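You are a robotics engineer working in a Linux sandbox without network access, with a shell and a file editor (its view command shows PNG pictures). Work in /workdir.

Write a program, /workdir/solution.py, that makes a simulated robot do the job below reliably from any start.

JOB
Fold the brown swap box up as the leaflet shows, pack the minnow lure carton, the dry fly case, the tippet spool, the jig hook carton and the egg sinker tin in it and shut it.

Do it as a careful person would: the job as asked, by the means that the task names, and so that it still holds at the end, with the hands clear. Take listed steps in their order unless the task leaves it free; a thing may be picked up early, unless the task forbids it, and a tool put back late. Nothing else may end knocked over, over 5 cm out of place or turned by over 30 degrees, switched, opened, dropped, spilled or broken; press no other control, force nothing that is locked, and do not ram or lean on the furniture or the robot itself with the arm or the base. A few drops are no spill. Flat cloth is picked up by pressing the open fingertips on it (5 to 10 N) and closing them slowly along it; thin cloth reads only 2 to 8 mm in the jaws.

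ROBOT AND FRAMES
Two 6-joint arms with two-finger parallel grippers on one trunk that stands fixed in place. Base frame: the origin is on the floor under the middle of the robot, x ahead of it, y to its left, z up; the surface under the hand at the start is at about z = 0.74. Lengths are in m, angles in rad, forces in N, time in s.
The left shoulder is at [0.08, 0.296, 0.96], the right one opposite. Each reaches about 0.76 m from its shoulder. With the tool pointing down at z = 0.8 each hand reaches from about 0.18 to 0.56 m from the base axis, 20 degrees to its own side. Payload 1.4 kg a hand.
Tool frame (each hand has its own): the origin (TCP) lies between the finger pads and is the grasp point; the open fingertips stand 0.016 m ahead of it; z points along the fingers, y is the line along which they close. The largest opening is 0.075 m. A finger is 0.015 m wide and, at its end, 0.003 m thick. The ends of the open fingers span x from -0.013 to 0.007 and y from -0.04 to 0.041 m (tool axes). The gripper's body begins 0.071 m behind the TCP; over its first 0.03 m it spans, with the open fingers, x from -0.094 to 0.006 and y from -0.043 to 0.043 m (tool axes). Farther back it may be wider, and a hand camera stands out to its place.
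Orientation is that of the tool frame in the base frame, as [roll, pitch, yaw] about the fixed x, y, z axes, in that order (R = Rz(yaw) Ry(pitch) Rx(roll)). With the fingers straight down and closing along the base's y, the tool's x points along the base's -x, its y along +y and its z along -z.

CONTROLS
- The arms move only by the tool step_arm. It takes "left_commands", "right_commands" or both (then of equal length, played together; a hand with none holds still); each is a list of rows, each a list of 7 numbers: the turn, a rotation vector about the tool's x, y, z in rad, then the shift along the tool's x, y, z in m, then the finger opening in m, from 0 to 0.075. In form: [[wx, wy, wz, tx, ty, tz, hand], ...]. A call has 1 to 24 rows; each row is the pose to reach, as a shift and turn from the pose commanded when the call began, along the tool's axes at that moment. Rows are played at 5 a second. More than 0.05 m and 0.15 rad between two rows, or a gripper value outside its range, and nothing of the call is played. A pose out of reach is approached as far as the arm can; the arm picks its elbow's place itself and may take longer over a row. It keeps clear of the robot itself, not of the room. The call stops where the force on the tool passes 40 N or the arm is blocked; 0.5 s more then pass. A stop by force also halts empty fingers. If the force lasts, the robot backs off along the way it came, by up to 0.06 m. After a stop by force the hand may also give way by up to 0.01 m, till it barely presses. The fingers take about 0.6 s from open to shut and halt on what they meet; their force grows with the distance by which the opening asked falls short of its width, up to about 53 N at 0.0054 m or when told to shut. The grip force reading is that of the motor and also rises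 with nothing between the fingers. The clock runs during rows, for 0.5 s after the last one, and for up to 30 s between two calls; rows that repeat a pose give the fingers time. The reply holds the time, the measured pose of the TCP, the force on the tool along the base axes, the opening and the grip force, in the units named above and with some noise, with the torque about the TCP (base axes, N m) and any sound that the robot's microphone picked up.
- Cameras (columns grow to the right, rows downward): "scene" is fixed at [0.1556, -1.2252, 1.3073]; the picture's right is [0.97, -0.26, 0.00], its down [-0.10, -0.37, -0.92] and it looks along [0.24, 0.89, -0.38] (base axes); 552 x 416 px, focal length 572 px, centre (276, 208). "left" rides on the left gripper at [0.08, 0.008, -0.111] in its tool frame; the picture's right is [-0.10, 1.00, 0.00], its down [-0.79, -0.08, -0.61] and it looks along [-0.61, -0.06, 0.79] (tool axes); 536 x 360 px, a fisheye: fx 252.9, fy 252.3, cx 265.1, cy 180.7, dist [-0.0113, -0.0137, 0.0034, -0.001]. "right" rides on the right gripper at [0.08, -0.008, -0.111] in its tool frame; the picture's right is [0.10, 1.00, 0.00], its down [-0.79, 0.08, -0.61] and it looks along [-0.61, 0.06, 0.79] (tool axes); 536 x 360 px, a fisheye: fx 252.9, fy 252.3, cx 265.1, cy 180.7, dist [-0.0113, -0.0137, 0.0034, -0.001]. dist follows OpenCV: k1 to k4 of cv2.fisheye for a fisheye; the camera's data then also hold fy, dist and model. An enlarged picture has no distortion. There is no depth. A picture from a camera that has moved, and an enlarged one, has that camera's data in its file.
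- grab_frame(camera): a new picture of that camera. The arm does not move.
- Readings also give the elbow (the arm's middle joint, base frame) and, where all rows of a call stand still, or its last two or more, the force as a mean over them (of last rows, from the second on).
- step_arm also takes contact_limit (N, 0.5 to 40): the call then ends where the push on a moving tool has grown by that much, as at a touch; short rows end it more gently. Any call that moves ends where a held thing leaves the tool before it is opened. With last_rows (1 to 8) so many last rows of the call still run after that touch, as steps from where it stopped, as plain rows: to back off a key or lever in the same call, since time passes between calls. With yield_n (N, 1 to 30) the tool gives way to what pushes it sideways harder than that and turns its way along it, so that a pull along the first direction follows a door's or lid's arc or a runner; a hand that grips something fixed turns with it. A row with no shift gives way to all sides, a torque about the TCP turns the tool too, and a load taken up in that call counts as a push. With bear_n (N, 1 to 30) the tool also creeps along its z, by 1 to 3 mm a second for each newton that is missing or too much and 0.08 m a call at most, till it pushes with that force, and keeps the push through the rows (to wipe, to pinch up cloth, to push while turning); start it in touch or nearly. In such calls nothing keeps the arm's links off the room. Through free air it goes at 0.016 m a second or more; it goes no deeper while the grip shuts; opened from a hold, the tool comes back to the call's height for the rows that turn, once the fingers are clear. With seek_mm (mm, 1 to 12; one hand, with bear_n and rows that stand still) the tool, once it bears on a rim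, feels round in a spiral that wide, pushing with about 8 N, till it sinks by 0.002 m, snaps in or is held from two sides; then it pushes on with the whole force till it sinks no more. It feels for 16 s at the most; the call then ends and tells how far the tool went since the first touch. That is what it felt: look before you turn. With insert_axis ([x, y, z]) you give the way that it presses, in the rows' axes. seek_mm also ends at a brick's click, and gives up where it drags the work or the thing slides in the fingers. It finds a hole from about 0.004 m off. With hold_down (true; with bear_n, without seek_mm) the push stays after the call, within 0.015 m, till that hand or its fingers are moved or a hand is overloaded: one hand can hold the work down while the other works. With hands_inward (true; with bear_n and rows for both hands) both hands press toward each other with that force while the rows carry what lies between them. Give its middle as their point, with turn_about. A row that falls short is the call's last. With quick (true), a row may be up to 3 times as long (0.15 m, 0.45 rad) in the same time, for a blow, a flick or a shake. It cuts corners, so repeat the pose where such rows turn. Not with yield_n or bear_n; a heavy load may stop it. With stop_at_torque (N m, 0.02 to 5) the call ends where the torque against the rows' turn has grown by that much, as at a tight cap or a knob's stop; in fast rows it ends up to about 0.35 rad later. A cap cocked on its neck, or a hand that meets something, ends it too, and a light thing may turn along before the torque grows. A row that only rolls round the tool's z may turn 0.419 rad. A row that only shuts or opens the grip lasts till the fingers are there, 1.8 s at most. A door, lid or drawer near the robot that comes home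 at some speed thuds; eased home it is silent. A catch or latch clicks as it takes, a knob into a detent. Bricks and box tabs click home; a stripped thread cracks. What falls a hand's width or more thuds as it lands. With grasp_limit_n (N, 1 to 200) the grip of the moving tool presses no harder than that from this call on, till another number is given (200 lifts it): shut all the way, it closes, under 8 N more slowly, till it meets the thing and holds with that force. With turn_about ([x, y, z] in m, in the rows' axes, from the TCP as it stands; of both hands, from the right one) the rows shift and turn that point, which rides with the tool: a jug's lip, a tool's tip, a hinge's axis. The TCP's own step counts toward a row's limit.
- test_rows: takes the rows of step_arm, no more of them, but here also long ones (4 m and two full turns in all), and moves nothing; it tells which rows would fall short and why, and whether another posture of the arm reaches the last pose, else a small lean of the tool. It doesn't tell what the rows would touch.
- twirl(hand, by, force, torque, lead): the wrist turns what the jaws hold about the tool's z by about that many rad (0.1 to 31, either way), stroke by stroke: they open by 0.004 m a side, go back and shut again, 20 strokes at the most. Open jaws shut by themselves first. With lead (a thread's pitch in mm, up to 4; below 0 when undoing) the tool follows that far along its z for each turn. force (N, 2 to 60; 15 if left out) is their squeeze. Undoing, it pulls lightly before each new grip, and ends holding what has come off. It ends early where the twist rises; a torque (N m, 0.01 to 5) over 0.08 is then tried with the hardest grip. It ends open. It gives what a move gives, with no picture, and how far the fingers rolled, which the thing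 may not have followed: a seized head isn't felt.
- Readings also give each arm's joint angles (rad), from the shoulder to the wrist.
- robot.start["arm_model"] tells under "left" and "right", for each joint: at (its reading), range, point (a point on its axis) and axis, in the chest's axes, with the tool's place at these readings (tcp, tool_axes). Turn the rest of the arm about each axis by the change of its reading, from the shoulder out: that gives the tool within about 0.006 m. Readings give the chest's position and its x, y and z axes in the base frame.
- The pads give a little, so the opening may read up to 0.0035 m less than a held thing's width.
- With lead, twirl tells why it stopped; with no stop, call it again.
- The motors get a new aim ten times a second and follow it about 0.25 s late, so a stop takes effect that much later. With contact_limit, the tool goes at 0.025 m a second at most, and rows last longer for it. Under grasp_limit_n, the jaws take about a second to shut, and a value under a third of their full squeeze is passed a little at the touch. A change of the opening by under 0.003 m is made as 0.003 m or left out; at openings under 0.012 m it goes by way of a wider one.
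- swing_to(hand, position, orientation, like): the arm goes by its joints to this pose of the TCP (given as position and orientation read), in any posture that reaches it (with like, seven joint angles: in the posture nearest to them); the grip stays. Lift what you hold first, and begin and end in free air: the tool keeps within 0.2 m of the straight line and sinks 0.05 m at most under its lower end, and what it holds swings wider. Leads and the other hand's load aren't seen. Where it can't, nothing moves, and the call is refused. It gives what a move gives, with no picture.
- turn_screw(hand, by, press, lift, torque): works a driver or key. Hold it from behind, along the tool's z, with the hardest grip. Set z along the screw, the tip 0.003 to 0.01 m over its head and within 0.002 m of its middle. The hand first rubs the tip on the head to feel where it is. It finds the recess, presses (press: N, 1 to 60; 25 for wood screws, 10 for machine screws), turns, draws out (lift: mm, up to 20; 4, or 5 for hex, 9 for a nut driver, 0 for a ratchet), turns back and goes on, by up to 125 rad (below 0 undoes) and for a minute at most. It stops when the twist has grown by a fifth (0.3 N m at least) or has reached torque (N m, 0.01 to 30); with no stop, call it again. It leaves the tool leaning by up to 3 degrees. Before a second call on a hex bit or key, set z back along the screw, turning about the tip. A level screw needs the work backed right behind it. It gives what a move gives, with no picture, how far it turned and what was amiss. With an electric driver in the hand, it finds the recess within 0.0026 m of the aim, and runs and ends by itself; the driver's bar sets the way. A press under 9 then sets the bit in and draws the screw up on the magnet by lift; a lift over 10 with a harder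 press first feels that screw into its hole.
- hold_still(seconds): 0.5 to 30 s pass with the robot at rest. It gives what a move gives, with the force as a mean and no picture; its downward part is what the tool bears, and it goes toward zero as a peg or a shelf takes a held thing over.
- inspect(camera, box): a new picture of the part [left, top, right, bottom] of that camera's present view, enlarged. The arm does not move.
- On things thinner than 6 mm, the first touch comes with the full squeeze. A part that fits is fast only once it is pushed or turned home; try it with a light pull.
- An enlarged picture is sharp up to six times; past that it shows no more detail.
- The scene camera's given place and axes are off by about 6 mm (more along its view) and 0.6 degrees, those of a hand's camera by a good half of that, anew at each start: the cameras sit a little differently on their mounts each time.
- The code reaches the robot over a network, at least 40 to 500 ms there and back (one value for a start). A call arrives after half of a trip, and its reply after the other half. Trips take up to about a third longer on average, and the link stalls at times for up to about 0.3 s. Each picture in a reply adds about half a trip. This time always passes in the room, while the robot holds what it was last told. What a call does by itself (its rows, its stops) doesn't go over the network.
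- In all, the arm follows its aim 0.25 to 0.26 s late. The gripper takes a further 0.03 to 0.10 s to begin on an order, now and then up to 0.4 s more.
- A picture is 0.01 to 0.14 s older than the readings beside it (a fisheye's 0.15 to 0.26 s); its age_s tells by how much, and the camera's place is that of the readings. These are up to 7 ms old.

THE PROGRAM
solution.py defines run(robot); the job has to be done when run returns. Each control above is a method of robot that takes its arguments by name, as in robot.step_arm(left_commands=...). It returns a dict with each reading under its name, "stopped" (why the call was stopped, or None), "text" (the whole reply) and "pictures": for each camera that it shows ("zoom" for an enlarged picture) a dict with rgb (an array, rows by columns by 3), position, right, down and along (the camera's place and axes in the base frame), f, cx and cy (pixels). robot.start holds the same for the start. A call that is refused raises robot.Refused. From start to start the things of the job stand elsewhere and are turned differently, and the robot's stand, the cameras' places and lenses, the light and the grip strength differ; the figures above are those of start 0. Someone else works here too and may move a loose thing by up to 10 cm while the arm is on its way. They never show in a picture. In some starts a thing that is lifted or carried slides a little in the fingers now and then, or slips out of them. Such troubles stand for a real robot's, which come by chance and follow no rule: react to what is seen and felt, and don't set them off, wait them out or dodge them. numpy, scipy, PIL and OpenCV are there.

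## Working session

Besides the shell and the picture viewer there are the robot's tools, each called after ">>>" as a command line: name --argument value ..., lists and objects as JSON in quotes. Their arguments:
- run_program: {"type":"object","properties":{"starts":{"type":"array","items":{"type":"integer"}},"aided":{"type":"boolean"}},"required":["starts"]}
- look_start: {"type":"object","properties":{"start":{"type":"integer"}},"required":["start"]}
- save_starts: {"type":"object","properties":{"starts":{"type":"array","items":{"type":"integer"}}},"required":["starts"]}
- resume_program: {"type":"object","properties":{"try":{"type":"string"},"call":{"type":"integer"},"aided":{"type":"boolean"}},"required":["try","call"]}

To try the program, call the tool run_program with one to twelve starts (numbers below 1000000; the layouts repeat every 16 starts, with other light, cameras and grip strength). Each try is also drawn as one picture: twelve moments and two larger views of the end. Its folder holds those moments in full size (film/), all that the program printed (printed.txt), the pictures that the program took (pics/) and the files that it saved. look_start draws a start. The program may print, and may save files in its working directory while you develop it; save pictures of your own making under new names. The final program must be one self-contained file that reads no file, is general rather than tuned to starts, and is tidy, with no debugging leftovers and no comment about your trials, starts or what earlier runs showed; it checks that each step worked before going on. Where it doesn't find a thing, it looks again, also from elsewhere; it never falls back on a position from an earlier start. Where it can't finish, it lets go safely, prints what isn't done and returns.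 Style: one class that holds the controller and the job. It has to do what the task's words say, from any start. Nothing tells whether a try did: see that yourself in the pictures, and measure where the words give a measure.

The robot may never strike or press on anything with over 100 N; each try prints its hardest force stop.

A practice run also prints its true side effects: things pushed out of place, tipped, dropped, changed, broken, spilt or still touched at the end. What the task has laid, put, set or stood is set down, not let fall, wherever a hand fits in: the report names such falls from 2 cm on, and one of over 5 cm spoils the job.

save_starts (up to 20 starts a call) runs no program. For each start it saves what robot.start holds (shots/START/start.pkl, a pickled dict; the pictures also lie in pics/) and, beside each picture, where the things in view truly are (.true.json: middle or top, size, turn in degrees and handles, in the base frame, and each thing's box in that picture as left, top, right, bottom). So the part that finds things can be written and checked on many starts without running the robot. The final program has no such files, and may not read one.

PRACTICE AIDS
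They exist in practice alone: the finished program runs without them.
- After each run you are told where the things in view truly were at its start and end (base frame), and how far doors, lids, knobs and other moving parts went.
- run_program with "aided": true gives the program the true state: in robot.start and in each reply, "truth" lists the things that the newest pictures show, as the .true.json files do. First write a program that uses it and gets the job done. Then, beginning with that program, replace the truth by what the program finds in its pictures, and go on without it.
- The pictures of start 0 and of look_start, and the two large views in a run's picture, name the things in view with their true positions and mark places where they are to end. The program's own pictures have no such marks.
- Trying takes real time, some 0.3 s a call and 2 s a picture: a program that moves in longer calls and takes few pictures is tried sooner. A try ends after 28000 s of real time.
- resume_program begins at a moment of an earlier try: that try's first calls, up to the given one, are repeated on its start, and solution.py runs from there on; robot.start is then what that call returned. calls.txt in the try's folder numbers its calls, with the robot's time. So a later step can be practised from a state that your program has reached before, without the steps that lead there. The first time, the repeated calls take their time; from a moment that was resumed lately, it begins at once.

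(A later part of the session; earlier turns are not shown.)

```bash
cd /workdir && cat src/a_geo.py
```

```text
"""Fold a flat mailer blank into a box, pack five goods into it and shut it."""
import itertools
import math
from types import SimpleNamespace

import cv2
import numpy as np
from scipy import ndimage
from scipy.sparse.csgraph import dijkstra
from scipy.spatial import cKDTree
from scipy.spatial.transform import Rotation

HANDS = ("left", "right")
OTHER = {"left": "right", "right": "left"}
JOINTS = [0, 1, 3, 4, 5, 6]
TABLE = 0.74
CARD = 0.003
TIP = 0.016
OPEN = 0.075
DOWN = np.diag([-1.0, 1.0, -1.0])
UP = np.array([0.0, 0.0, 1.0])
STIFFNESS = np.array([80.0, 80.0, 80.0, 10.0, 10.0, 10.0])


def vec(*v):
    return np.array(v, float)


PARK = {"left": vec(0.3, 0.4, 0.98), "right": vec(0.3, -0.45, 0.98)}
PLATFORM = np.array([[-0.3, -0.425, 0.79], [0.165, 0.425, 0.862]])
EASEL = vec(0.84, 0, -0.54)
FINGER_BALLS = 14


def unit(v):
    return v / (np.linalg.norm(v, axis=-1, keepdims=True) + 1e-12)


def rot(v):
    return cv2.Rodrigues(np.asarray(v, float))[0]


def unrot(R):
    return Rotation.from_matrix(R).as_rotvec()


def rx(deg):
    return rot((math.radians(deg), 0, 0))


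def ry(deg):
    return rot((0, math.radians(deg), 0))


def rz(deg):
    return rot((0, 0, math.radians(deg)))


def sin(deg):
    return math.sin(math.radians(deg))


def cos(deg):
    return math.cos(math.radians(deg))


def pose(p=None, R=None, gap=None, force=(0, 0, 0), finger=0, at=(0, 0, 0)):
    """A place for the middle between the fingertips, or for one of them, and the force to push with there."""
    return SimpleNamespace(p=p, R=R, gap=gap, force=np.asarray(force, float), finger=finger, at=np.asarray(at, float))


def axes(z, y):
    """Tool axes with the fingers along z, closing as nearly along y as they can."""
    z = unit(np.asarray(z, float))
    y = unit(y - z * (z @ y))
    return np.c_[np.cross(y, z), y, z]


def lean(heading, tilt, roll=0):
    """Tool axes: fingers down, rolled about the vertical, then tipped so that they point toward a heading."""
    return rz(heading) @ ry(-tilt) @ rz(roll - heading) @ DOWN


def squared(M):
    """The rotation nearest to a matrix of rounded axes."""
    u, _, vt = np.linalg.svd(np.asarray(M, float))
    return u @ vt


def project(pic, Q):
    """Pixels of points that are given in the camera's own axes."""
    f, fy = pic["f"], pic.get("fy", pic["f"])
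    if pic.get("model") == "fisheye":
        r = np.hypot(Q[..., 0], Q[..., 1]) + 1e-12
        th = np.arctan2(r, Q[..., 2])
        k, t2 = pic["dist"], np.minimum(th, 1.5) ** 2
        s = th * (1 + t2 * (k[0] + t2 * (k[1] + t2 * (k[2] + t2 * k[3])))) / r
    else:
        s = 1 / np.maximum(Q[..., 2], 1e-4)
    return np.stack([pic["cx"] + f * Q[..., 0] * s, pic["cy"] + fy * Q[..., 1] * s], -1)


def sample(image, uv):
    """Bilinear values of a float image at an n x m x 2 array of pixels."""
    uv = uv.astype(np.float32)
    return cv2.remap(image, uv[..., 0], uv[..., 1], cv2.INTER_LINEAR, borderMode=cv2.BORDER_REPLICATE)


def blank_panels():
    """The blank lying flat, in the box frame: +y is the front wall, -y the lid, N and F the near and far side."""
    panels = {}

    def add(name, parent, pivot, axis, outline):
        panels[name] = SimpleNamespace(parent=parent, pivot=vec(*pivot, 1.5) / 1000, axis=vec(*axis),
                                       outline=np.array(outline, float) / 1000)

    def both(*half):
        return list(half) + [(-x, y) for x, y in half[::-1]]

    add("base", None, (0, 0), (1, 0, 0), both((101.5, -81.5), (101.5, -79), (101.5, 78), (101.5, 81.5)))
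    add("front", "base", (0, 81.5), (1, 0, 0), both((101.5, 81.5), (102.5, 88), (102.5, 124.3), (98.7, 124.3)))
    add("top", "front", (0, 124.3), (1, 0, 0), both((98.7, 124.3), (98.7, 131.2)))
    add("inner", "top", (0, 131.2), (1, 0, 0),
        both((98.7, 131.2), (95.8, 173), (73, 173), (71, 176), (41, 176), (39, 173)))
    add("back", "base", (0, -81.5), (-1, 0, 0), both((97.3, -125), (101.5, -125), (101.5, -81.5)))
    add("lid", "back", (0, -125), (-1, 0, 0),
        both((91.8, -278.5), (97.3, -278.5), (97.3, -270), (97.3, -130), (97.3, -125)))
    add("flap", "lid", (0, -278.5), (-1, 0, 0), both((80.7, -311.6), (91.8, -278.5)))
    for s, k in ((1, "F"), (-1, "N")):
        def own(*points):
            return [(s * x, y) for x, y in points][::s]

        add("side" + k, "base", (s * 101.5, 0), (0, -s, 0),
            own((101.5, -79), (104.8, -79), (142.6, -79), (144.5, -79), (144.5, 78), (142.6, 78), (104.8, 78),
                (101.5, 78)))
        add("fear" + k, "side" + k, (s * 124, 78), (1, 0, 0),
            own((104.8, 78), (142.6, 78), (142.6, 114.7), (132.5, 134.7), (104.8, 134.7)))
        add("bear" + k, "side" + k, (s * 124, -79), (-1, 0, 0),
            own((104.8, -128.3), (132.5, -128.3), (142.6, -108.3), (142.6, -79), (104.8, -79)))
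        add("wing" + k, "lid", (s * 97.3, -200), (0, -s, 0),
            own((97.3, -270), (132, -257), (132, -168.5), (125, -154.5), (117.3, -143.5), (108.7, -134.2),
                (97.3, -130)))
    return panels


PANELS = blank_panels()
NAMES = list(PANELS)


def panel_frames(angles):
    """Turn and shift of each panel from flat to folded, for crease angles (rad) in the order of NAMES."""
    frames = {"base": (np.eye(3), np.zeros(3))}
    for name, angle in zip(NAMES[1:], angles[1:]):
        panel = PANELS[name]
        R, t = frames[panel.parent]
        r = rot(panel.axis * angle)
        frames[name] = (R @ r, t + R @ (panel.pivot - r @ panel.pivot))
    return frames


def rim_samples():
    """Points along every panel's outline, with the outward direction, the panel, and the crease there (0: cut edge)."""
    edges = {tuple(np.r_[a, b].round(4)): i for i, panel in enumerate(PANELS.values())
             for a, b in zip(panel.outline, np.roll(panel.outline, -1, 0))}
    rows = []
    for (x0, y0, x1, y1), i in edges.items():
        length, twin = math.hypot(x1 - x0, y1 - y0), edges.get((x1, y1, x0, y0))
        if length > 0.008:
            for t in np.linspace(0.003, length - 0.003, max(2, int(length / 0.005))) / length:
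                rows.append(([x0 + (x1 - x0) * t, y0 + (y1 - y0) * t, CARD / 2], [(y1 - y0) / length, (x0 - x1) / length, 0],
                             i, 0 if twin is None else max(i, twin)))
    return SimpleNamespace(**dict(zip(("point", "outward", "panel", "crease"), map(np.array, zip(*rows)))))


def panel_map():
    """The number of the panel at each half millimetre of the flat blank."""
    labels = np.full((800, 1400), -1, np.int16)
    for i, panel in enumerate(PANELS.values()):
        cv2.fillPoly(labels, [np.round(panel.outline[:, ::-1] * 2000 + (700, 400)).astype(np.int32)], i)
    return labels


def ancestry():
    """Which creases move which panel."""
    table = np.zeros((len(NAMES), len(NAMES)))
    for i, name in enumerate(NAMES[1:], 1):
        table[i] = table[NAMES.index(PANELS[name].parent)]
        table[i, i] = 1
    return table


def face_samples():
    """Points all over the flat blank, and their panels."""
    rows, columns = np.mgrid[:800:24, :1400:24].reshape(2, -1)
    panel = np.r_[PANEL_MAP[rows, columns], RIM.panel[::2]]
    point = np.r_[np.c_[rows / 2000 - 0.2, columns / 2000 - 0.35, np.full(len(rows), CARD / 2)], RIM.point[::2]]
    return SimpleNamespace(point=point[panel >= 0], panel=panel[panel >= 0])


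RIM, PANEL_MAP, ANCESTRY = rim_samples(), panel_map(), ancestry()
FACES = face_samples()


def cast(turns, shifts, eye, targets):
    """How far along the rays to some targets (1 at the target) each panel is met first; infinite where it isn't."""
    start = np.einsum("pji,pj->pi", turns, eye - shifts)[:, None]
    way = (targets - eye) @ turns
    first = np.full(way.shape[:2], np.inf)
    for level in (0.0002, CARD / 2, CARD - 0.0002):
        t = (level - start[..., 2]) / np.where(np.abs(way[..., 2]) < 1e-9, 1e-9, way[..., 2])
        cell = np.clip((start[..., :2] + t[..., None] * way[..., :2]) * 2000 + (400.5, 700.5), 0, (799, 1399)).astype(int)
        met = (PANEL_MAP[cell[..., 0], cell[..., 1]] == np.arange(len(turns))[:, None]) & (t > 0)
        first = np.where(met, np.minimum(first, t), first)
    return first


def finger_parts(gap):
    """Convex pieces of the gripper in the tool frame, as corner points."""
    cuts = [(0.016, -0.006, 0.0025), (-0.012, -0.03, 0.0074), (-0.033, -0.05, 0.016), (-0.052, -0.08, 0.024),
            (-0.068, -0.094, 0.024)]
    parts = [np.array([[x, s * (gap / 2 + y), z] for z, x0, t in pair for x in (x0, 0.006) for y in (0, t)])
             for s in (1, -1) for pair in zip(cuts, cuts[1:])]
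    return parts + [np.array([[x, y, z] for x in (-0.094, 0.008) for y in (-0.043, 0.043) for z in (-0.064, -0.1)])]


def fingertip(depth):
    """Corners of the end of the shut fingers, from the middle of their tips back to a depth, in tool axes."""
    thick = 0.003 + 0.17 * depth
    return np.array([[x, s * y, z] for x, y, z in ((.006, .003, 0), (-.006, .003, 0), (.006, thick, -depth),
                                                   (-.006 - .8 * depth, thick, -depth)) for s in (1, -1)])


def finger_outline(gap):
    """Points, tangents and outward directions of the open fingers' silhouette as the hand camera sees it."""
    rows = []
    for s in (1, -1):
        for z in (13, 10, 6, 2, -2, -6, -10, -16, -22, -28, -34, -40):
            slope = 0.178 if z > -12 else 0.418
            rows.append(([6, s * (gap * 500 + 7.4 - slope * (z + 12)), z], [0, -s * slope, 1], [0, s, 0]))
        for z, inset in ((14, .49), (10, .45), (6, .38), (2, .34), (-3, .51), (-8, .74), (-14, 1.08), (-20, 1.56)):
            x = np.interp(z, [-33, -13, 16], [-50, -30, -6])
            rows.append(([x, s * (gap * 500 + inset), z], [0.85, 0, 1], [0, -s, 0]))
        rows += [([5, s * (gap * 500 + 1), 15.75], [0, 1, 0], [0, 0, 1])] * 3
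    return [np.array(part, float) / 1000 for part in zip(*rows)]


def arm_balls(arm, q, gap):
    """Centres and radii of balls that cover the gripper, the wrist and the forearm."""
    p, R, points, _ = forward(arm, q)
    half = gap / 2
    hand = [(x, s * (half + y), z, r) for s in (1, -1) for x, y, z, r in (
        (0, .002, .012, .006), (-.008, .003, -.004, .013), (-.002, .007, -.03, .011), (-.028, .007, -.03, .016),
        (-.008, .011, -.052, .016), (-.04, .011, -.052, .016), (-.07, .011, -.058, .016))]
    hand += [(x, y, -.083, .023) for x in (-.075, -.044, -.01) for y in (-.028, 0, .028)]
    hand += [(-.044, 0, z, .036) for z in (-.125, -.16, -.195)] + [(.01, 0, -.125, .02), (.05, 0, -.13, .02), (.09, 0, -.125, .03)]
    hand = np.array(hand)
    links = [points[i] + (points[i + 1] - points[i]) * t for i, n in ((2, 6), (3, 2), (4, 1)) for t in np.arange(1, n + 1) / n]
    return np.r_[p + hand[:, :3] @ R.T, links], np.r_[hand[:, 3], [0.042] * len(links)]


def shoulder_balls(arm):
    """Centres and radii of balls that cover an arm's foot and upper arm."""
    points = forward(arm, arm.q)[2]
    return np.r_[np.linspace(points[0] * (1, 1, 0) + PLATFORM[1, 2] * UP, points[1], 3), np.linspace(*points[1:3], 6)], np.full(9, 0.058)


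def camera_mount(hand):
    s = 1 if hand == "left" else -1
    z, x = vec(-0.6088, -0.0598 * s, 0.791), vec(-0.0976 * s, 0.9952, 0)
    return vec(0.081, 0.0083 * s, -0.1107), squared(np.c_[x, np.cross(z, x), z])


def forward(arm, q):
    """TCP, tool axes, and a point and the axis of each joint."""
    R, t, points, axes = np.eye(3), np.zeros(3), np.empty((6, 3)), np.empty((6, 3))
    for i in range(6):
        points[i], axes[i] = R @ arm.points[i] + t, R @ arm.axes[i]
        R = R @ rot(arm.axes[i] * (q[i] - arm.at[i]))
        t = points[i] - R @ arm.points[i]
    return R @ arm.tcp + t, R @ arm.tool, points, axes


def rest_pose(arm):
    """Note where an arm's parts lie with all joints at zero."""
    tcp, arm.rest_tool, arm.rest_points, arm.rest_axes = forward(arm, np.zeros(6))
    arm.wrist = (vec(arm.rest_points[5, 0], arm.rest_points[4, 1], arm.rest_points[5, 2]) - tcp) @ arm.rest_tool


def inverse(arm, p, R):
    """Joint angles for a pose, and the room left to the joints' limits in rad (below 0: out of reach)."""
    side = np.sign(arm.rest_axes[0, 2])
    wrist = p + R @ arm.wrist - arm.rest_points[0]
    heading = math.atan2(wrist[1], wrist[0])
    M = rot((0, 0, -heading)) @ R @ arm.rest_tool.T
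    yaw = math.acos(np.clip(M[1, 1], -1, 1))
    pitch, roll = math.atan2(side * M[0, 1], side * M[2, 1]) % (2 * math.pi), math.atan2(side * M[1, 0], -side * M[1, 2])
    shoulder, upper, fore, palm = np.diff(arm.rest_points[[0, 1, 2, 3, 5]], axis=0)[:, [0, 2]]
    out = math.hypot(wrist[0], wrist[1]) - shoulder[0] - palm[1] * math.sin(pitch)
    rise = wrist[2] - shoulder[1] - palm[1] * math.cos(pitch)
    a, b = upper[1], math.hypot(*fore)
    fold = (out * out + rise * rise - a * a - b * b) / (2 * a * b)
    bend = math.acos(np.clip(fold, -1, 1))
    lift = math.atan2(out, rise) - math.atan2(b * math.sin(bend), a + b * math.cos(bend))
    elbow = bend - math.atan2(*fore)
    q = vec(side * heading, lift, elbow, pitch - lift - elbow, yaw, roll)
    return q, min((q - arm.low).min(), (arm.high - q).min(), 2 * (0.985 - fold))


def error_terms(arm, q, slack):
    """How the true joint angles depend on the unknown offsets, sag and backlash of an arm."""
    p, R, points, axes = forward(arm, q)
    masses = vec(1.1, 0.7, 0.45, 0.4, 0.65)
    centres = np.array([(points[1] + points[2]) / 2, (points[2] + points[3]) / 2, points[4], points[5],
                        p + R @ vec(-0.04, 0, -0.1)])
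    load = vec(0, *(9.81 * np.cross(UP, axes[j]) @ (masses[j - 1:] @ (centres[j - 1:] - points[j]))
                    for j in range(1, 5)), 0)
    return np.c_[np.eye(6), np.diag(load)[:, 1:5], np.diag(np.tanh(load / 0.1))[:, 3:5], np.diag(slack)]


# Layout of the estimated state: the box's shift and turn, its creases, the scene camera, and for each arm
# its joint errors, the shift of its foot and the turn and shift of its camera.
BOX, FOLDS, SCENE = slice(0, 6), slice(6, 21), slice(21, 27)
ARM = {hand: SimpleNamespace(joints=slice(i, i + 18), foot=slice(i + 18, i + 21), mount=slice(i + 21, i + 27))
       for hand, i in zip(HANDS, (27, 54))}
STATES = 81
```

```bash
cd /workdir && sed -n 1,380p src/b_core.py
```

```text
class Failed(Exception):
    """A step of the job could not be done."""


class BoxPacker:
    """Estimates the arms' errors and the state of the box from pictures, and does the job."""

    def __init__(self, robot):
        self.robot = robot
        self.arms = {}
        chest = vec(*robot.start["chest position"])
        for hand in HANDS:
            model = robot.start["arm_model"][hand]
            limits = np.array(model["range"])[JOINTS]
            self.arms[hand] = SimpleNamespace(
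                at=np.array(model["at"])[JOINTS], low=limits[:, 0] + 0.04, high=limits[:, 1] - 0.04,
                points=np.array(model["point"])[JOINTS] + chest, axes=unit(np.array(model["axis"])[JOINTS]),
                tcp=np.array(model["tcp"]) + chest, tool=squared(np.array(model["tool_axes"]).T),
                drag=vec(0.004, 0.013, 0.009, 0.009, 0.010, 0.007), way=np.zeros(6), grip=OPEN, wrench=np.zeros(6))
        for arm in self.arms.values():
            rest_pose(arm)
        self.take_readings(robot.start)
        for hand, arm in self.arms.items():
            arm.sent = arm.read
            arm.q_sent = arm.q.copy()
            arm.q_aim = arm.q.copy()
        self.x = np.zeros(STATES)
        spread = np.zeros(STATES)
        spread[BOX] = 0.02, 0.02, 0.002, 1e-4, 1e-4, 0.05
        spread[FOLDS] = 1e-4
        spread[SCENE] = 0.012, 0.012, 0.012, 0.008, 0.008, 0.008
        for part in ARM.values():
            spread[part.joints] = np.radians([1, 1.8, 1.8, 1.8, 1.5, 1.5, .15, .2, .4, .4, .3, .3, .2, .1, .1, .1, .1, .1])
            spread[part.foot] = 0.002
            spread[part.mount] = 0.005, 0.005, 0.005, 0.0035, 0.0035, 0.0035
        self.P = np.diag(spread ** 2)
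        self.x[2] = TABLE
        self.home = None
        self.scene = robot.start["pictures"]["scene"]
        self.clicked = False

    # ------------------------------------------------------------------ readings and frames

    def take_readings(self, reply):
        for hand, arm in self.arms.items():
            arm.read = (vec(*reply[hand + "_position"]), Rotation.from_euler("xyz", reply[hand + "_orientation"]).as_matrix())
            arm.q = np.array(reply[hand + "_joint angles"])[JOINTS]
            arm.gap = reply[hand + "_finger_gap"]
            arm.force = vec(*reply[hand + "_ft_force"])

    def true_joints(self, hand, q, slack):
        return q + error_terms(self.arms[hand], q, slack) @ self.x[ARM[hand].joints]

    def slack(self, hand):
        arm = self.arms[hand]
        return np.tanh((arm.q_sent - arm.q) / 0.003)

    def tool(self, hand, q=None):
        """Where the middle between the fingertips truly is, and the tool's axes."""
        arm = self.arms[hand]
        p, R, _, _ = forward(arm, self.true_joints(hand, arm.q if q is None else q, self.slack(hand)))
        return p + self.x[ARM[hand].foot] + TIP * R[:, 2], R

    def finger(self, hand, finger):
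        """Where the inner edge of one fingertip truly is."""
        p, R = self.tool(hand)
        return p + finger * self.arms[hand].gap / 2 * R[:, 1]

    def balls(self, hand):
        arm = self.arms[hand]
        return arm_balls(arm, self.true_joints(hand, arm.q, np.zeros(6)), arm.gap)

    def box_frame(self):
        return self.x[0:3].copy(), rot(self.x[3:6])

    def world(self, point, R=None):
        """A point, or a pose, of the box frame in the base frame."""
        origin, turn = self.box_frame()
        p = origin + np.asarray(point, float) @ turn.T
        return p if R is None else (p, turn @ R)

    def local(self, point):
        origin, turn = self.box_frame()
        return (np.asarray(point, float) - origin) @ turn

    def angle(self, name):
        return math.degrees(self.x[FOLDS][NAMES.index(name)])

    def expect(self, name, degrees, spread):
        """Replace what is known about a crease."""
        i = FOLDS.start + NAMES.index(name)
        self.x[i] = math.radians(degrees)
        self.P[i, :] = self.P[:, i] = 0
        self.P[i, i] = math.radians(spread) ** 2

    def loosen(self, shift, degrees):
        """Allow for the box having slid."""
        self.P[[0, 1, 5], [0, 1, 5]] += vec(shift, shift, math.radians(degrees)) ** 2

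    # ------------------------------------------------------------------ motion

    def solve(self, hand, tip, R):
        """The joint readings at which the fingertips truly are at a pose, and the room left to their limits."""
        arm = self.arms[hand]
        q, room = inverse(arm, tip - TIP * R[:, 2] - self.x[ARM[hand].foot], R)
        q = 2 * q - self.true_joints(hand, q, np.zeros(6))
        return np.clip(q, arm.low, arm.high), min(room + 0.04, (q - arm.low).min(), (arm.high - q).min())

    def aimed(self, hand):
        """Where the middle between the fingertips was last sent, and the tool's axes."""
        arm = self.arms[hand]
        p, R, _, _ = forward(arm, self.true_joints(hand, arm.q_aim, np.zeros(6)))
        return p + self.x[ARM[hand].foot] + TIP * R[:, 2], R

    def line(self, hand, poses, step=None):
        """Rows (joint angles, opening, wrench and its joint torques) along straight lines through poses, or one for each."""
        arm = self.arms[hand]
        grip, wrench = arm.grip, arm.wrench
        p0, R0 = self.aimed(hand)
        rows = []
        for target in poses:
            R, gap = R0 if target.R is None else target.R, grip if target.gap is None else target.gap
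            lever = R @ (target.at + vec(0, target.finger * gap / 2, 0))
            p = p0 if target.p is None else target.p - lever
            push = np.r_[target.force, np.cross(lever, target.force)]
            turn = unrot(R0.T @ R)
            n = 1 if step is None else max(1, math.ceil(max(
                np.linalg.norm(p - p0) / step, np.linalg.norm(turn) / min(0.09, 12 * step),
                np.linalg.norm((push - wrench)[:3]) / 4) - 0.01))
            for t in np.arange(1, n + 1) / n:
                tip, load = p0 + (p - p0) * t, wrench + (push - wrench) * t
                q, reach = self.solve(hand, tip, R0 @ rot(turn * t))
                if reach < -0.02:
                    raise Failed("the %s hand does not reach %s" % (hand, np.round(p, 3)))
                _, _, points, joints = forward(arm, q)
                give = np.c_[np.cross(joints, tip - points), joints] @ load / STIFFNESS
                rows.append(SimpleNamespace(q=q, grip=grip + (gap - grip) * t, wrench=load, give=give,
                                            reach=min(reach, (q + give - arm.low).min(), (arm.high - q - give).min())))
            p0, R0, grip, wrench = p, R, gap, push
        return rows

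    def play(self, plans, **options):
        """Run rows, leading each joint by its friction and by the torque asked of it. Tells whether they all ran."""
        leads = {}
        for hand, rows in plans.items():
            arm, leads[hand] = self.arms[hand], []
            last = arm.q_aim if arm.wrench.any() else arm.q
            for row in rows:
                moving = np.abs(row.q - last) > 0.0015
                arm.way = np.where(moving, np.sign(row.q - last), arm.way)
                last = np.where(moving, row.q, last)
                lead = row.q + arm.way * (arm.drag - self.x[ARM[hand].joints][12:]) + row.give
                leads[hand].append((np.clip(lead, arm.low - 0.015, arm.high + 0.015), row.grip))
            arm.q_aim, arm.wrench = rows[-1].q, rows[-1].wrench
        return self.send(leads, **options)

    def send(self, plans, **options):
        """Send rows of commanded joint angles as they are."""
        poses = {hand: [(*self.arms[hand].sent, self.arms[hand].q_sent, self.arms[hand].grip)] for hand in plans}
        for i in range(max(map(len, plans.values()))):
            steps, parts = {}, 1
            for hand, rows in plans.items():
                (p0, R0, q0, _), (q, grip) = poses[hand][-1], rows[min(i, len(rows) - 1)]
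                p, R = forward(self.arms[hand], q)[:2]
                parts = max(parts, math.ceil(max(np.linalg.norm(p - p0) / 0.045, np.linalg.norm(unrot(R0.T @ R)) / 0.13)))
                steps[hand] = q0, q, grip
            for hand, (q0, q1, grip) in steps.items():
                poses[hand] += [(*forward(self.arms[hand], q)[:2], q, grip) for q in np.linspace(q0, q1, parts + 1)[1:]]
        poses = {hand: rows[1:] for hand, rows in poses.items()}
        count = max(map(len, poses.values()))
        for first in range(0, count, 24):
            commands = {}
            for hand, rows in poses.items():
                p0, R0 = self.arms[hand].sent
                commands[hand + "_commands"] = [
                    [*map(float, unrot(R0.T @ R)), *map(float, (p - p0) @ R0), float(np.clip(grip, 0, OPEN))]
                    for p, R, _, grip in rows[first:first + 24]]
            reply = self.robot.step_arm(**commands, **options)
            self.take_readings(reply)
            for hand, rows in poses.items():
                arm = self.arms[hand]
                p, R, arm.q_sent, arm.grip = rows[first:first + 24][-1]
                arm.sent = (p, R)
            self.clicked |= "heard: click" in reply["text"]
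            self.note(reply)
            if reply["stopped"]:
                for hand in HANDS:
                    self.resume(hand)
                return False
            if "out of reach" in reply["text"]:
                self.synchronise(*plans)
                return False
        return True

    def synchronise(self, *hands):
        """Make the robot's command known again by sending hands to where they are."""
        for hand in hands:
            p, R = self.arms[hand].read
            self.take_readings(self.robot.swing_to(hand=hand, position=p.tolist(), orientation=Rotation.from_matrix(R).as_euler("xyz").tolist()))
            self.resume(hand)

    def resume(self, hand):
        """Go on from where an arm stands, as the robot does after a stop."""
        arm = self.arms[hand]
        arm.sent, arm.q_sent, arm.q_aim, arm.wrench = arm.read, arm.q.copy(), arm.q.copy(), np.zeros(6)

    def note(self, reply):
        pass

    def move(self, hand, *poses, step=0.025, **options):
        return self.play({hand: self.line(hand, poses, step)}, **options)

    def together(self, paths, **options):
        """Take both hands through poses in step, a row for each."""
        return self.play({hand: self.line(hand, poses) for hand, poses in paths.items()}, **options)

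    def miss(self, hand):
        """How far the fingertips are from where they were sent."""
        return self.tool(hand)[0] - self.aimed(hand)[0]

    def settle(self, hand, within=0.001):
        """In free air, trim the command joint by joint till the hand is where it was sent."""
        arm = self.arms[hand]
        for attempt in range(5):
            lead = arm.q_sent - arm.q
            if attempt == 0:
                trailing = lead * arm.way > 0.3 * arm.drag
                arm.drag = np.where(trailing, 0.8 * arm.drag + 0.2 * np.minimum(np.abs(lead), 2 * arm.drag), arm.drag)
            if np.linalg.norm(self.miss(hand)) < within:
                break
            short = arm.q_aim - self.x[ARM[hand].joints][12:] * self.slack(hand) - arm.q
            onward = short * lead > 0
            trim = np.where(onward, arm.q_sent + short, arm.q + short + np.sign(short) * 0.85 * arm.drag)
            off = np.abs(short) > 0.0012
            arm.way = np.where(off, np.sign(short), arm.way)
            trim = np.clip(trim, arm.q - 0.01 - 2 * arm.drag, arm.q + 0.01 + 2 * arm.drag)
            self.send({hand: [(np.where(off, trim, arm.q_sent), arm.grip)]})

    def reach(self, hand, *poses, step=0.025, within=0.001):
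        self.move(hand, *poses, step=step)
        self.settle(hand, within)

    def follow(self, hand, poses, limit=18, guided=np.zeros(3)):
        """Push through poses one by one, adding the force that the fingertips' lag shows to be missing,
        except in a direction in which the work guides them."""
        arm, extra = self.arms[hand], np.zeros(3)
        for target in poses:
            force = target.force + extra
            force *= min(1, limit / (np.linalg.norm(force) + 1e-9))
            self.move(hand, pose(target.p, target.R, target.gap, force, target.finger, target.at), step=0.005)
            _, _, points, joints = forward(arm, arm.q)
            J = np.cross(joints, self.tool(hand)[0] - points).T
            free = np.eye(3) - np.outer(guided, guided)
            give = free @ (J / STIFFNESS) @ J.T @ free + 5e-4 * np.eye(3)
            extra = free @ (force - target.force) - 0.7 * np.linalg.solve(give, free @ self.miss(hand))
            self.trace(hand, force)

    def trace(self, hand, force):
        pass

    def probe(self, hand, tag):
        pass

    def remark(self, *words):
        pass

    def surroundings(self, hand, working=False):
        """A function that tells the room between an arm at some joint angles and all that it may not touch;
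        at work, it may touch the box, and the table with its fingers."""
        arm, (others, sizes) = self.arms[hand], self.balls(OTHER[hand])
        card = None if working else cKDTree(self.card_points())
        error = self.true_joints(hand, arm.q, np.zeros(6)) - arm.q

        def room(q, gap):
            balls, radii = arm_balls(arm, q + error, gap)
            height = balls[:, 2] - np.interp(balls[:, 1] - self.home[1], (0.18, 0.22), (TABLE, TABLE + 0.03))
            distances = [np.linalg.norm(balls - np.clip(balls, *PLATFORM), axis=1), (self.home + (0.197, 0, 0) - balls) @ EASEL,
                         (np.linalg.norm(balls[:, None] - others, axis=2) - sizes).min(1)]
            if working:
                height[:FINGER_BALLS] = np.inf
            else:
                distances.append(card.query(balls)[0] - CARD)
            return (np.min(distances + [height], 0) - radii).min()

        return room

    def best_fit(self, hand, paths, enough=0.0):
        """The reach and room that the first list of poses with enough of them has to spare, or the best; and that list."""
        room, best = self.surroundings(hand, working=True), (-np.inf, None)
        for poses in paths:
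            try:
                rows = self.line(hand, poses)
            except Failed:
                continue
            spare = min(min(row.reach / 4 - 0.012, room(row.q, row.grip) - 0.009) for row in rows)
            if spare > best[0]:
                best = spare, poses
            if spare > enough:
                break
        return best

    def first_fit(self, hand, paths):
        spare, poses = self.best_fit(hand, paths)
        if spare < -0.014:
            raise Failed("the %s hand has no room to work" % hand)
        self.remark("fit", hand, round(spare, 3))
        return poses

    def route(self, nodes, room, margin):
        """The shortest free way from the first to the second of some joint angles, by way of the others."""
        needs = [min(margin, room(q) - 0.003) for q in nodes]
        cost, checked = np.linalg.norm((np.array(nodes)[:, None] - nodes) * (1, 1, 1, 0.5, 0.5, 0.3), axis=2) + 0.05, set()

        def free(i, j):
            span = np.abs(nodes[i] - nodes[j]).max()
            return all(room(nodes[i] + (nodes[j] - nodes[i]) * t) >
                       min(margin, needs[i] + 0.04 * t * span, needs[j] + 0.04 * (1 - t) * span)
                       for t in np.linspace(0, 1, 3 + int(span / 0.04))[1:-1])

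        while True:
            lengths, onward = dijkstra(cost, indices=1, return_predecessors=True)
            if np.isinf(lengths[0]):
                return None
            legs = [(0, onward[0])]
            while legs[-1][1] != 1:
                legs.append((legs[-1][1], onward[legs[-1][1]]))
            blocked = [leg for leg in legs if leg not in checked and not free(*leg)]
            if not blocked:
                return [q for i, j in legs for q in [*np.linspace(nodes[i], nodes[j], 2 + int(np.abs(nodes[i] - nodes[j]).max() / 0.1))[1:], nodes[j]]]
            checked.update(legs)
            for i, j in blocked:
                cost[i, j] = cost[j, i] = np.inf

    def swing(self, hand, target, margin=0.02):
        """Go to a pose through free air, joint by joint, by way of other poses where something is in the way."""
        arm, room, goal = self.arms[hand], self.surroundings(hand), self.line(hand, [target])[0]
        ends, gap, random = [arm.q_aim, goal.q], max(goal.grip, arm.grip), np.random.default_rng(0)
        vias = [inverse(arm, p - back * R[:, 2] + rise * UP, R)[0] for p, R in (forward(arm, q)[:2] for q in ends)
                for back, rise in ((0.05, 0), (0.12, 0), (0.2, 0), (0, 0.06), (0, 0.15), (0.1, 0.1), (0.12, 0.2), (0.2, 0.12))]
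        vias.append(self.solve(hand, PARK[hand], DOWN)[0])
        for _ in range(3):
            vias = [q for q in np.clip(vias, arm.low, arm.high) if room(q, gap) > margin]
            way = self.route(ends + vias, lambda q: room(q, gap), margin)
            if way:
                if not self.play({hand: [SimpleNamespace(q=q, grip=goal.grip, wrench=np.zeros(6), give=0) for q in way]}):
                    raise Failed("the %s hand was stopped on its way" % hand)
                return
            vias += [q + random.normal(0, spread, 6) for q in ends for spread in np.linspace(0.05, 0.35, 30)]
        raise Failed("the %s hand finds no free way to %s" % (hand, np.round(target.p, 3)))

    def approach(self, hand, paths):
        """Go to the start of the first fitting path and look from there, till the box is where it was thought to be.
        Gives the path as it is then."""
        poses = self.first_fit(hand, paths())
        for _ in range(4):
            self.swing(hand, poses[0])
            self.look(hand)
            before, poses = poses[0], self.first_fit(hand, paths())
            if np.linalg.norm(poses[0].p - before.p) < 0.012 and np.linalg.norm(unrot(poses[0].R.T @ before.R)) < 0.1:
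                return poses
        raise Failed("the box does not keep still")

    # ------------------------------------------------------------------ pictures

    def shoot(self, hand):
        arm = self.arms[hand]
        self.send({hand: [(arm.q_sent, arm.grip)]})
        return self.view(hand, self.robot.grab_frame(camera=hand)["pictures"][hand])

    def zoom(self, point, half):
        """An enlarged scene picture of the room around a point."""
        pic = self.scene
        Q = (point - pic["position"]) @ np.c_[pic["right"], pic["down"], pic["along"]]
        middle, size = project(pic, Q), vec(1, 0.75) * half * pic["f"] / Q[2]
        box = np.clip([middle - size, middle + size], 0, pic["rgb"].shape[1::-1]).astype(int).ravel().tolist()
        return self.view("scene", self.robot.inspect(camera="scene", box=box)["pictures"]["zoom"])

    def view(self, camera, pic):
```

```bash
cd /workdir && sed -n 380,713p src/b_core.py
```

```text
    def view(self, camera, pic):
        """A picture with all that is needed to place its camera."""
        view = SimpleNamespace(camera=camera, pic=pic, rgb=pic["rgb"].astype(np.float32), wobble=np.zeros(6))
        view.hidden = np.zeros(pic["rgb"].shape[:2], np.uint8)
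        balls = [self.balls(hand) for hand in HANDS if hand != camera] + [shoulder_balls(arm) for arm in self.arms.values()]
        view.balls, view.radii = (np.concatenate(part) for part in zip(*balls))
        if camera in HANDS:
            arm = self.arms[camera]
            view.q, view.gap, view.terms = arm.q, arm.gap, error_terms(arm, arm.q, self.slack(camera))
            p, R = self.mount(camera)
            for part in finger_parts(arm.gap):
                dense = (part[:, None, None] + (part[None, :, None] - part[:, None, None]) * vec(0, .33, .66)[:, None]).reshape(-1, 3)
                cv2.fillConvexPoly(view.hidden, cv2.convexHull(project(pic, (dense - p) @ R).astype(np.int32)), 1)
            margin = 9 if self.P[ARM[camera].mount, ARM[camera].mount][4, 4] < 0.001 ** 2 else 25
            view.hidden = cv2.dilate(view.hidden, np.ones((margin, margin), np.uint8))
            rows, columns = np.indices(view.hidden.shape)
            view.hidden[np.hypot(columns - pic["cx"], rows - pic["cy"]) > 250] = 1
        view.hidden[:3], view.hidden[-3:], view.hidden[:, :3], view.hidden[:, -3:] = 1, 1, 1, 1
        return view

    def mount(self, hand):
        p, R = camera_mount(hand)
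        error = self.x[ARM[hand].mount]
        return p + error[3:], rot(error[:3]) @ R

    def camera(self, view):
        """Place and axes of a picture's camera, and how its turn and shift depend on the state and the wobble."""
        J = np.zeros((6, STATES + 6))
        if view.camera == "scene":
            pic = view.pic
            J[:, SCENE] = np.eye(6)
            axes = squared(np.c_[pic["right"], pic["down"], pic["along"]])
            return vec(*pic["position"]) + self.x[SCENE][3:], rot(self.x[SCENE][:3]) @ axes, J
        part = ARM[view.camera]
        p, R, points, axes = forward(self.arms[view.camera], view.q + view.terms @ self.x[part.joints])
        offset, turn = self.mount(view.camera)
        eye = p + R @ offset
        J[:, part.joints] = np.r_[axes.T, np.cross(axes, eye - points).T] @ view.terms
        J[3:, part.foot] = np.eye(3)
        J[:, part.mount] = np.kron(np.eye(2), R)
        J[:, STATES:] = np.eye(6)
        return eye + self.x[part.foot] + view.wobble[3:], rot(view.wobble[:3]) @ R @ turn, J

    def unhidden(self, view, uv):
        height, width = view.hidden.shape
        return view.hidden[np.clip(uv[..., 1], 0, height - 1).astype(int), np.clip(uv[..., 0], 0, width - 1).astype(int)] == 0

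    def normals(self, pic, Q, tangent, outward):
        """Pixels of edge points, the edges' outward normals there, and the pixels gained along them per metre."""
        uv = project(pic, Q)
        slopes = np.stack([(project(pic, Q + 1e-5 * e) - uv) / 1e-5 for e in np.eye(3)], -1)
        along = unit(np.einsum("nij,nj->ni", slopes, tangent))
        n = np.c_[along[:, 1], -along[:, 0]]
        gain = np.einsum("ni,nij->nj", n, slopes)
        side = np.where((gain * outward).sum(1) < 0, -1.0, 1.0)[:, None]
        return uv, n * side, gain * side

    def steepest(self, image, uv, n, reach, blur):
        """Where an image falls most steeply along normals, and how steeply."""
        d = np.arange(-math.ceil(reach) - 3, math.ceil(reach) + 3.01, 0.5)
        fall = -2 * ndimage.gaussian_filter1d(sample(image, uv[:, None] + n[:, None] * d[:, None]), 2 * blur, axis=1, order=1)
        k = np.where(np.abs(d) <= reach + 0.25, fall, -1e9).argmax(1)
        a, b, c = (fall[np.arange(len(k)), k + i] for i in (-1, 0, 1))
        peak = (b >= a) & (b >= c)
        return d[k] + 0.25 * np.clip((a - c) / np.minimum(a - 2 * b + c, -1e-9), -1, 1), np.where(peak, b, 0)

    def fit(self, view, measure, schedule):
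        """Update the state from one picture; measure(view, reach) gives Jacobian, residuals and their spread."""
        prior = np.r_[self.x, np.zeros(6)]
        information = np.zeros((STATES + 6,) * 2)
        information[:STATES, :STATES] = np.linalg.inv(self.P)
        information[STATES:, STATES:] = np.diag(1 / vec(.002, .002, .002, .0005, .0005, .0005) ** 2)
        for reach in schedule:
            J, r, spread = measure(view, reach)
            state, step = np.r_[self.x, view.wobble], np.zeros(STATES + 6)
            for _ in range(6):
                w = 1 / (spread ** 2 + (r - J @ step) ** 2 * (spread / max(0.5, reach / 4)) ** 2)
                H = information + J.T @ (J * w[:, None])
                step = np.linalg.solve(H, J.T @ (w * r) + information @ (prior - state))
            self.x, view.wobble = (state + step)[:STATES], (state + step)[STATES:]
        self.P = np.linalg.inv(H)[:STATES, :STATES]
        return r - J @ step

    def finger_edges(self, view, reach):
        p, R = self.mount(view.camera)
        points, tangents, outward = finger_outline(view.gap)
        uv, n, gain = self.normals(view.pic, (points - p) @ R, tangents @ R, outward @ R)
        offset, strength = self.steepest(-view.rgb[..., 0], uv, n, reach, max(0.75, reach / 8))
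        J = np.zeros((len(uv), STATES + 6))
        gain = gain @ R.T
        J[:, ARM[view.camera].mount] = np.c_[np.cross(gain, points - p), -gain]
        good = strength > 12 / max(1, reach / 6)
        return J[good], offset[good], np.full(good.sum(), 1.0)

    def placed_panels(self):
        """Turn and shift of every panel from the flat blank to the base frame."""
        origin, turn = self.box_frame()
        frames = panel_frames(self.x[FOLDS]).values()
        return np.array([turn @ R for R, _ in frames]), np.array([origin + turn @ t for _, t in frames])

    def card_points(self):
        turns, shifts = self.placed_panels()
        return np.einsum("nij,nj->ni", turns[FACES.panel], FACES.point) + shifts[FACES.panel]

    def in_sight(self, view, eye, points):
        """Which points the arms and their platform don't hide."""
        way = points - eye
        crossings = (PLATFORM[:, None] - eye) / np.where(way == 0, 1e-9, way)
        enters, leaves = crossings.min(0).max(1), crossings.max(0).min(1)
        far = np.linalg.norm(way, axis=1)
        along = (way / far[:, None]) @ (view.balls - eye).T
        aside = ((view.balls - eye) ** 2).sum(1) - along ** 2
        covered = (aside < (view.radii + 0.004) ** 2) & (along > 0) & (along < far[:, None] + view.radii)
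        return ~covered.any(1) & ((enters > leaves) | (leaves < 0) | (enters > 1))

    def edge_profiles(self, view, reach, panels=None):
        """For the edges of the faces that a camera sees: how much each place across them looks like that edge."""
        eye, axes, twist = self.camera(view)
        turns, shifts = self.placed_panels()
        bend = self.x[FOLDS][RIM.crease]
        pick = (RIM.crease == 0) | (np.abs(bend) > 0.7)
        if panels is not None:
            pick &= panels[RIM.panel]
        panel, cut, bend = RIM.panel[pick], RIM.crease[pick] == 0, bend[pick]
        middle = np.einsum("nij,nj->ni", turns[panel], RIM.point[pick]) + shifts[panel]
        outward = np.einsum("nij,nj->ni", turns[panel], RIM.outward[pick])
        facing = (unit(eye - middle) * turns[panel, :, 2]).sum(1)
        normal = turns[panel, :, 2] * np.sign(facing)[:, None]
        mitre = -CARD / 2 * np.tan(bend / 2) * np.where(facing > 0, 1, -0.4)
        points = middle + CARD / 2 * normal + mitre[:, None] * outward
        uv, n, gain = self.normals(view.pic, (points - eye) @ axes, np.cross(outward, normal) @ axes, outward @ axes)
        keep = (np.abs(facing) > 0.12) & self.unhidden(view, uv) & self.in_sight(view, eye, points)
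        keep[keep] = cast(turns, shifts, eye, (points - 0.002 * outward)[keep]).min(0) > 0.995
        panel, cut, points, outward, normal, uv, n, gain = (a[keep] for a in (panel, cut, points, outward, normal, uv, n, gain))
        gain = gain @ axes.T
        width = np.where(cut, -CARD * (gain * normal).sum(1), 0)
        behind = cast(turns, shifts, eye, points + 0.006 * outward - CARD * normal * (width > 0)[:, None]).min(0)
        on_table = cut & np.isinf(behind) & (points[:, 2] < self.x[2] + 0.007) & (normal[:, 2] > 0.9)
        margin = 4 + math.ceil(max(width.max(initial=0), 0))
        d = np.arange(-math.ceil(reach) - 4, math.ceil(reach) + margin + 0.01, 0.5)
        side = np.c_[n[:, 1], -n[:, 0]] * np.clip(0.002 * np.linalg.norm(gain, axis=1), 1, 4)[:, None]
        colour = sum(sample(view.rgb, (uv + k * side)[:, None] + n[:, None] * d[:, None]) for k in (-1, -.5, 0, .5, 1)) / 5 \
            if len(uv) else np.zeros((0, len(d), 3))
        slope = 2 * ndimage.gaussian_filter1d(colour, 2 * max(0.65, reach / 8), axis=1, order=1)
        fall, steep = -slope[..., 0], np.linalg.norm(slope, axis=2) / 1.6
        inside = np.roll(colour, 4, 1)
        brown = np.clip(((inside[..., 0] - inside[..., 1:].max(2)) / (inside.sum(2) + 30) + 0.02) / 0.03, 0.1, 1)
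        later = np.minimum(np.arange(len(d)) + np.round(2 * np.maximum(width, 0)).astype(int)[:, None], len(d) - 1)
        second = np.where(np.isinf(behind)[:, None], 0.4 * np.take_along_axis(steep, later, 1), -np.take_along_axis(fall, later, 1))
        score = brown * np.where(on_table[:, None], fall, np.where(width[:, None] > 1.2, fall + second, steep))
        J = np.c_[np.cross(gain, points - eye), -gain] @ twist
        J[:, BOX] = np.c_[gain, np.cross(points - self.x[:3], gain)]
        pivots = np.einsum("pij,pj->pi", turns, [p.pivot for p in PANELS.values()]) + shifts
        hinges = np.einsum("pij,pj->pi", turns, [p.axis for p in PANELS.values()])
        J[:, FOLDS] = ANCESTRY[panel] * np.einsum("npi,ni->np", np.cross(hinges, points[:, None] - pivots), gain)
        spread = np.where(on_table, 0.8, np.hypot(1.2, 0.0012 * np.linalg.norm(gain, axis=1)) * np.where(cut, 1, 1.5))
        use = ~(cut & (np.abs(behind - 1) < 0.04) & (normal[:, 2] > 0.9) & (points[:, 2] < self.x[2] + 0.007))
        return SimpleNamespace(d=d, score=np.where(np.abs(d) <= reach + 0.75, score, 0)[use], J=J[use], spread=spread[use],
                               uv=uv[use], n=n[use], points=points[use], outline=np.isinf(behind)[use])

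    def box_edges(self, view, reach):
        edges = view.edges = self.edge_profiles(view, reach)
        k = np.where(np.abs(edges.d) <= reach + 0.25, edges.score, -1e9).argmax(1)
        a, b, c = (edges.score[np.arange(len(k)), k + i] for i in (-1, 0, 1))
        offset = edges.d[k] + 0.25 * np.clip((a - c) / np.minimum(a - 2 * b + c, -1e-9), -1, 1)
        view.good = good = (b >= a) & (b >= c) & (b > 5 / max(1, reach / 6))
        return edges.J[good], offset[good], edges.spread[good]

    def top_view(self, view, xs, ys, z):
        """A picture laid onto a level plane, and which of it is seen."""
        eye, axes, _ = self.camera(view)
        grid = np.stack([*np.meshgrid(xs, ys, indexing="ij"), np.full((len(xs), len(ys)), z)], -1)
        uv = project(view.pic, (grid - eye) @ axes)
        return sample(view.rgb, uv), self.unhidden(view, uv)

    def find_blank(self, views):
        """Rough place of the flat blank: where its shape best covers card colour and leaves other colours around."""
        cell = 0.005
        xs, ys = np.arange(-0.1, 1.1, cell), np.arange(-1.0, 0.8, cell)
        evidence = np.zeros((len(xs), len(ys)), np.float32)
        for view in views:
            top, seen = self.top_view(view, xs, ys, TABLE + CARD)
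            red, green, blue = np.moveaxis(top, 2, 0)
            warm = np.clip((red - blue) / (top.sum(2) + 30), -0.1, 0.1) + 2 * np.clip((red - green) / (top.sum(2) + 30), -0.1, 0)
            warm += 0.05 * np.log(red + 20)
            evidence += seen * np.clip((warm - np.median(warm[seen])) / 0.08, -1.5, 1)
        best = (-np.inf,)
        for yaw in range(-30, 31, 3):
            shape = np.zeros((141, 141), np.uint8)
            for panel in PANELS.values():
                cv2.fillPoly(shape, [np.round((panel.outline @ rz(yaw)[:2, :2].T)[:, ::-1] / cell + 70).astype(np.int32)], 1)
            rim = cv2.dilate(shape, np.ones((9, 9), np.uint8)) - shape
            inside = shape - 0.7 * cv2.erode(shape, np.ones((11, 11), np.uint8))
            score = cv2.matchTemplate(evidence, (inside / inside.sum() - rim / rim.sum()).astype(np.float32), cv2.TM_CCORR)
            i, j = np.unravel_index(score.argmax(), score.shape)
            best = max(best, (score[i, j], xs[i + 70], ys[j + 70], yaw))
        self.x[[0, 1, 5]] = best[1], best[2], math.radians(best[3])
        return best[0]

    def likely_places(self, views, span, doubtful):
        """Places of the box, up to a span from the estimate, at which its outline best parts card colour from others."""
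        shifts, turns = np.arange(-span, span + 0.001, 0.004), np.arange(-250 * min(span, 0.12), 250 * min(span, 0.12) + 1, 2)
        grid = np.stack([*np.meshgrid(shifts, shifts, indexing="ij"), np.zeros((len(shifts),) * 2)], -1).reshape(-1, 1, 3)
        score, origin = np.zeros((len(turns), len(grid))), self.x[:3]
        for view in views:
            edges, (eye, axes, _) = self.edge_profiles(view, 1, ~ANCESTRY[:, doubtful].any(1)), self.camera(view)
            points, n = edges.points[edges.outline][::2], edges.n[edges.outline][::2]
            if len(points) > 5:
                width = 0.003 * view.pic["f"] / np.linalg.norm(points - eye, axis=1)[:, None]
                smooth = cv2.GaussianBlur(view.rgb, (0, 0), 0.5 * width.mean())
                warmth = smooth @ np.float32([1.5, -1, -0.5]) / (smooth.sum(2) + 30)
                for k, turn in enumerate(turns):
                    uv = project(view.pic, ((points - origin) @ rz(turn).T + origin - eye + grid) @ axes)
                    contrast = sample(warmth, uv - width * n) - sample(warmth, uv + width * n)
                    score[k] += (np.clip(contrast / 0.12, -1, 1) * self.unhidden(view, uv)).sum(1)
        score = (score - 100 * np.linalg.norm(grid[:, 0], axis=1) - 0.2 * np.abs(turns)[:, None]).reshape(len(turns), len(shifts), -1)
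        peaks = np.argwhere(score == ndimage.maximum_filter(score, 5))
        peaks = sorted(peaks, key=lambda peak: -score[tuple(peak)])[:3]
        return [self.x[[0, 1, 5]] + (shifts[i], shifts[j], math.radians(turns[k])) for k, i, j in peaks]

    def scan(self, views, names):
        """Turn creases whose angles are in doubt to where their panels' edges agree best with the pictures."""
        folds = [NAMES.index(name) for name in names]
        k = FOLDS.start + np.array(folds)
        expected, spread, best = self.x[k], np.sqrt(np.diag(self.P)[k]), (-np.inf, tuple(self.x[k]))
        ranges = [np.arange(max(-0.6, e - 2.5 * s), min(2.0, e + 2.5 * s), 0.04 * len(k)) for e, s in zip(expected, spread)]
        for angles in itertools.product(*ranges):
            self.x[k], match = angles, 0
            for view in views:
                edges = self.edge_profiles(view, 3 * len(k), ANCESTRY[:, folds].any(1))
                match += np.clip(edges.score.max(1, initial=0) / 12, 0, 1).sum() - 0.35 * len(edges.uv)
            best = max(best, (match - (((angles - expected) / spread) ** 2).sum(), angles))
        self.x[k] = best[1]

    def fit_box(self, view, least=0.5):
        """Fit the box in a picture; keep the result only if enough of its edges agree. Tells how many did, of how many."""
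        x, P = self.x.copy(), self.P.copy()
        J = self.edge_profiles(view, 1).J[:, :STATES]
        if len(J) < 30:
            return vec(0, 0)
        J[:, FOLDS] = 0
        doubt = np.sqrt(np.einsum("ni,ij,nj->n", J, P, J)).mean()
        residuals = self.fit(view, self.box_edges, [r for r in (24, 14, 8) if r < 4 * doubt + 5] + [4, 2.5, 2.5])
        count = vec((np.abs(residuals) < view.edges.spread[view.good]).sum(), len(view.good))
        if count[0] < least * count[1]:
            self.x, self.P = x, P
        return count

    def match(self, views, span):
        """Find the box, and its creases that are in doubt, in some pictures. Tells the share of its edges that agree."""
        x, P, best = self.x.copy(), self.P.copy(), (0, self.x.copy(), self.P.copy())
        doubtful = np.diag(P)[FOLDS] > math.radians(4) ** 2
        names = [name for name, doubt in zip(NAMES, doubtful) if doubt]
        pair = [name for name in names if name in ("back", "lid")]
        for place in self.likely_places(views, span, doubtful):
            self.x, self.P, count = x.copy(), P.copy(), vec(0, 0)
            self.x[[0, 1, 5]] = place
            for group in [pair] * bool(pair) + [[name] for name in names if name not in pair]:
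                self.scan(views, group)
            for view in views:
                self.loosen(0.002, 1)
                count += self.fit_box(view)
            if count[0] / max(count[1], 60) > best[0]:
                best = count[0] / max(count[1], 60), self.x, self.P
            if best[0] > 0.8:
                break
        self.x, self.P = best[1:] if best[0] > 0.6 else (x, P)
        return best[0]

    def look(self, *hands, **creases):
        """Bring the estimate up to date from the scene camera and some hands' cameras; for creases that have
        changed, give the angle expected and its spread. Where that doesn't fit, search wider, then from elsewhere."""
        for name, (angle, spread) in creases.items():
            self.expect(name, angle, spread)
        self.loosen(0.004, 2)
        for attempt in range(3):
            views = [self.zoom(self.world((0, -0.05, 0.04)), 0.26 + 0.1 * bool(attempt))] + [self.shoot(hand) for hand in hands]
            if self.match(views, 0.016) > 0.6:
                return
            self.loosen(0.02, 8)
            if self.match(views, 0.11) > 0.6:
                return
            for name in NAMES[1:]:
                if abs(self.angle(name)) > 1:
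                    self.expect(name, self.angle(name), 20)
            if self.match(views, 0.11) > 0.6:
                return
            for hand in hands:
                self.swing(hand, self.vantage(hand, self.world((0, 0.06 * attempt - 0.03, 0)), 0.2))
        raise Failed("the box is not to be made out")

    def vantage(self, hand, point, height, turn=0, tilt=0, sway=0):
        """A pose from which a hand's camera sees a point between the open fingers."""
        x, y, _ = point - self.arms[hand].points[0]
        tilt += np.clip((math.hypot(x, y) + 0.5 * height - 0.48) / 0.0045, 0, 50)
        R = rz(math.degrees(math.atan2(y, x))) @ ry(-tilt) @ rx(sway) @ rz(turn) @ DOWN
        return pose(point - height * R[:, 2], R, OPEN)

    def calibrate(self, hand):
        """Learn an arm's errors from pictures of the flat blank in several postures."""
        mount, agreed = ARM[hand].mount, 0
        for x, y, height, turn, tilt, sway in ((-.04, -.02, .13, 0, 0, 0), (-.02, -.05, .06, 60, 20, 25), (0, 0, .08, 95, 10, -25),
                                               (.06, 0, .13, 0, 35, 0), (0, -.02, .06, -50, 20, -30), (-.03, .02, .1, -90, 0, 20),
                                               (-.03, 0, .04, 0, 10, 0)):
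            try:
                self.swing(hand, self.vantage(hand, self.world((x, y + 0.03 * np.sign(PARK[hand][1]), 0)), height, turn, tilt, sway))
            except Failed:
                continue
            view = self.shoot(hand)
            self.fit(view, self.finger_edges, [14, 8, 4, 2, 2] if self.P[mount, mount][4, 4] > 0.001 ** 2 else [2, 2])
            agree, count = self.fit_box(view, 0.7)
            if agree < 0.7 * count:
                self.look()
                agree, count = self.fit_box(view, 0.7)
            agreed += agree > max(60, 0.7 * count)
        if agreed < 3:
            raise Failed("the %s hand's camera does not make out the blank" % hand)

    def find(self):
        """Find the flat blank, first in the pictures at hand, then from above."""
        views = [self.view(camera, self.robot.start["pictures"][camera]) for camera in ("scene", "right")]
        x, P = self.x.copy(), self.P.copy()
        for spot in ((0.42, -0.2), (0.42, -0.35), (0.42, -0.05)):
            for rough in (views, views[:1], views[1:]):
                self.x, self.P = x.copy(), P.copy()
                self.find_blank(rough)
                self.home = self.x[:3].copy()
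                counts = sum(self.fit_box(view, 0.7) for view in views[::-1])
                if counts[0] > 0.8 * max(counts[1], 150):
                    self.home = self.x[:3].copy()
                    return
            self.move("right", pose(vec(*spot, 0.95), lean(0, 20), OPEN))
            views = [self.view("scene", self.robot.grab_frame(camera="scene")["pictures"]["scene"]), self.shoot("right")]
        raise Failed("the blank is not in sight")
```

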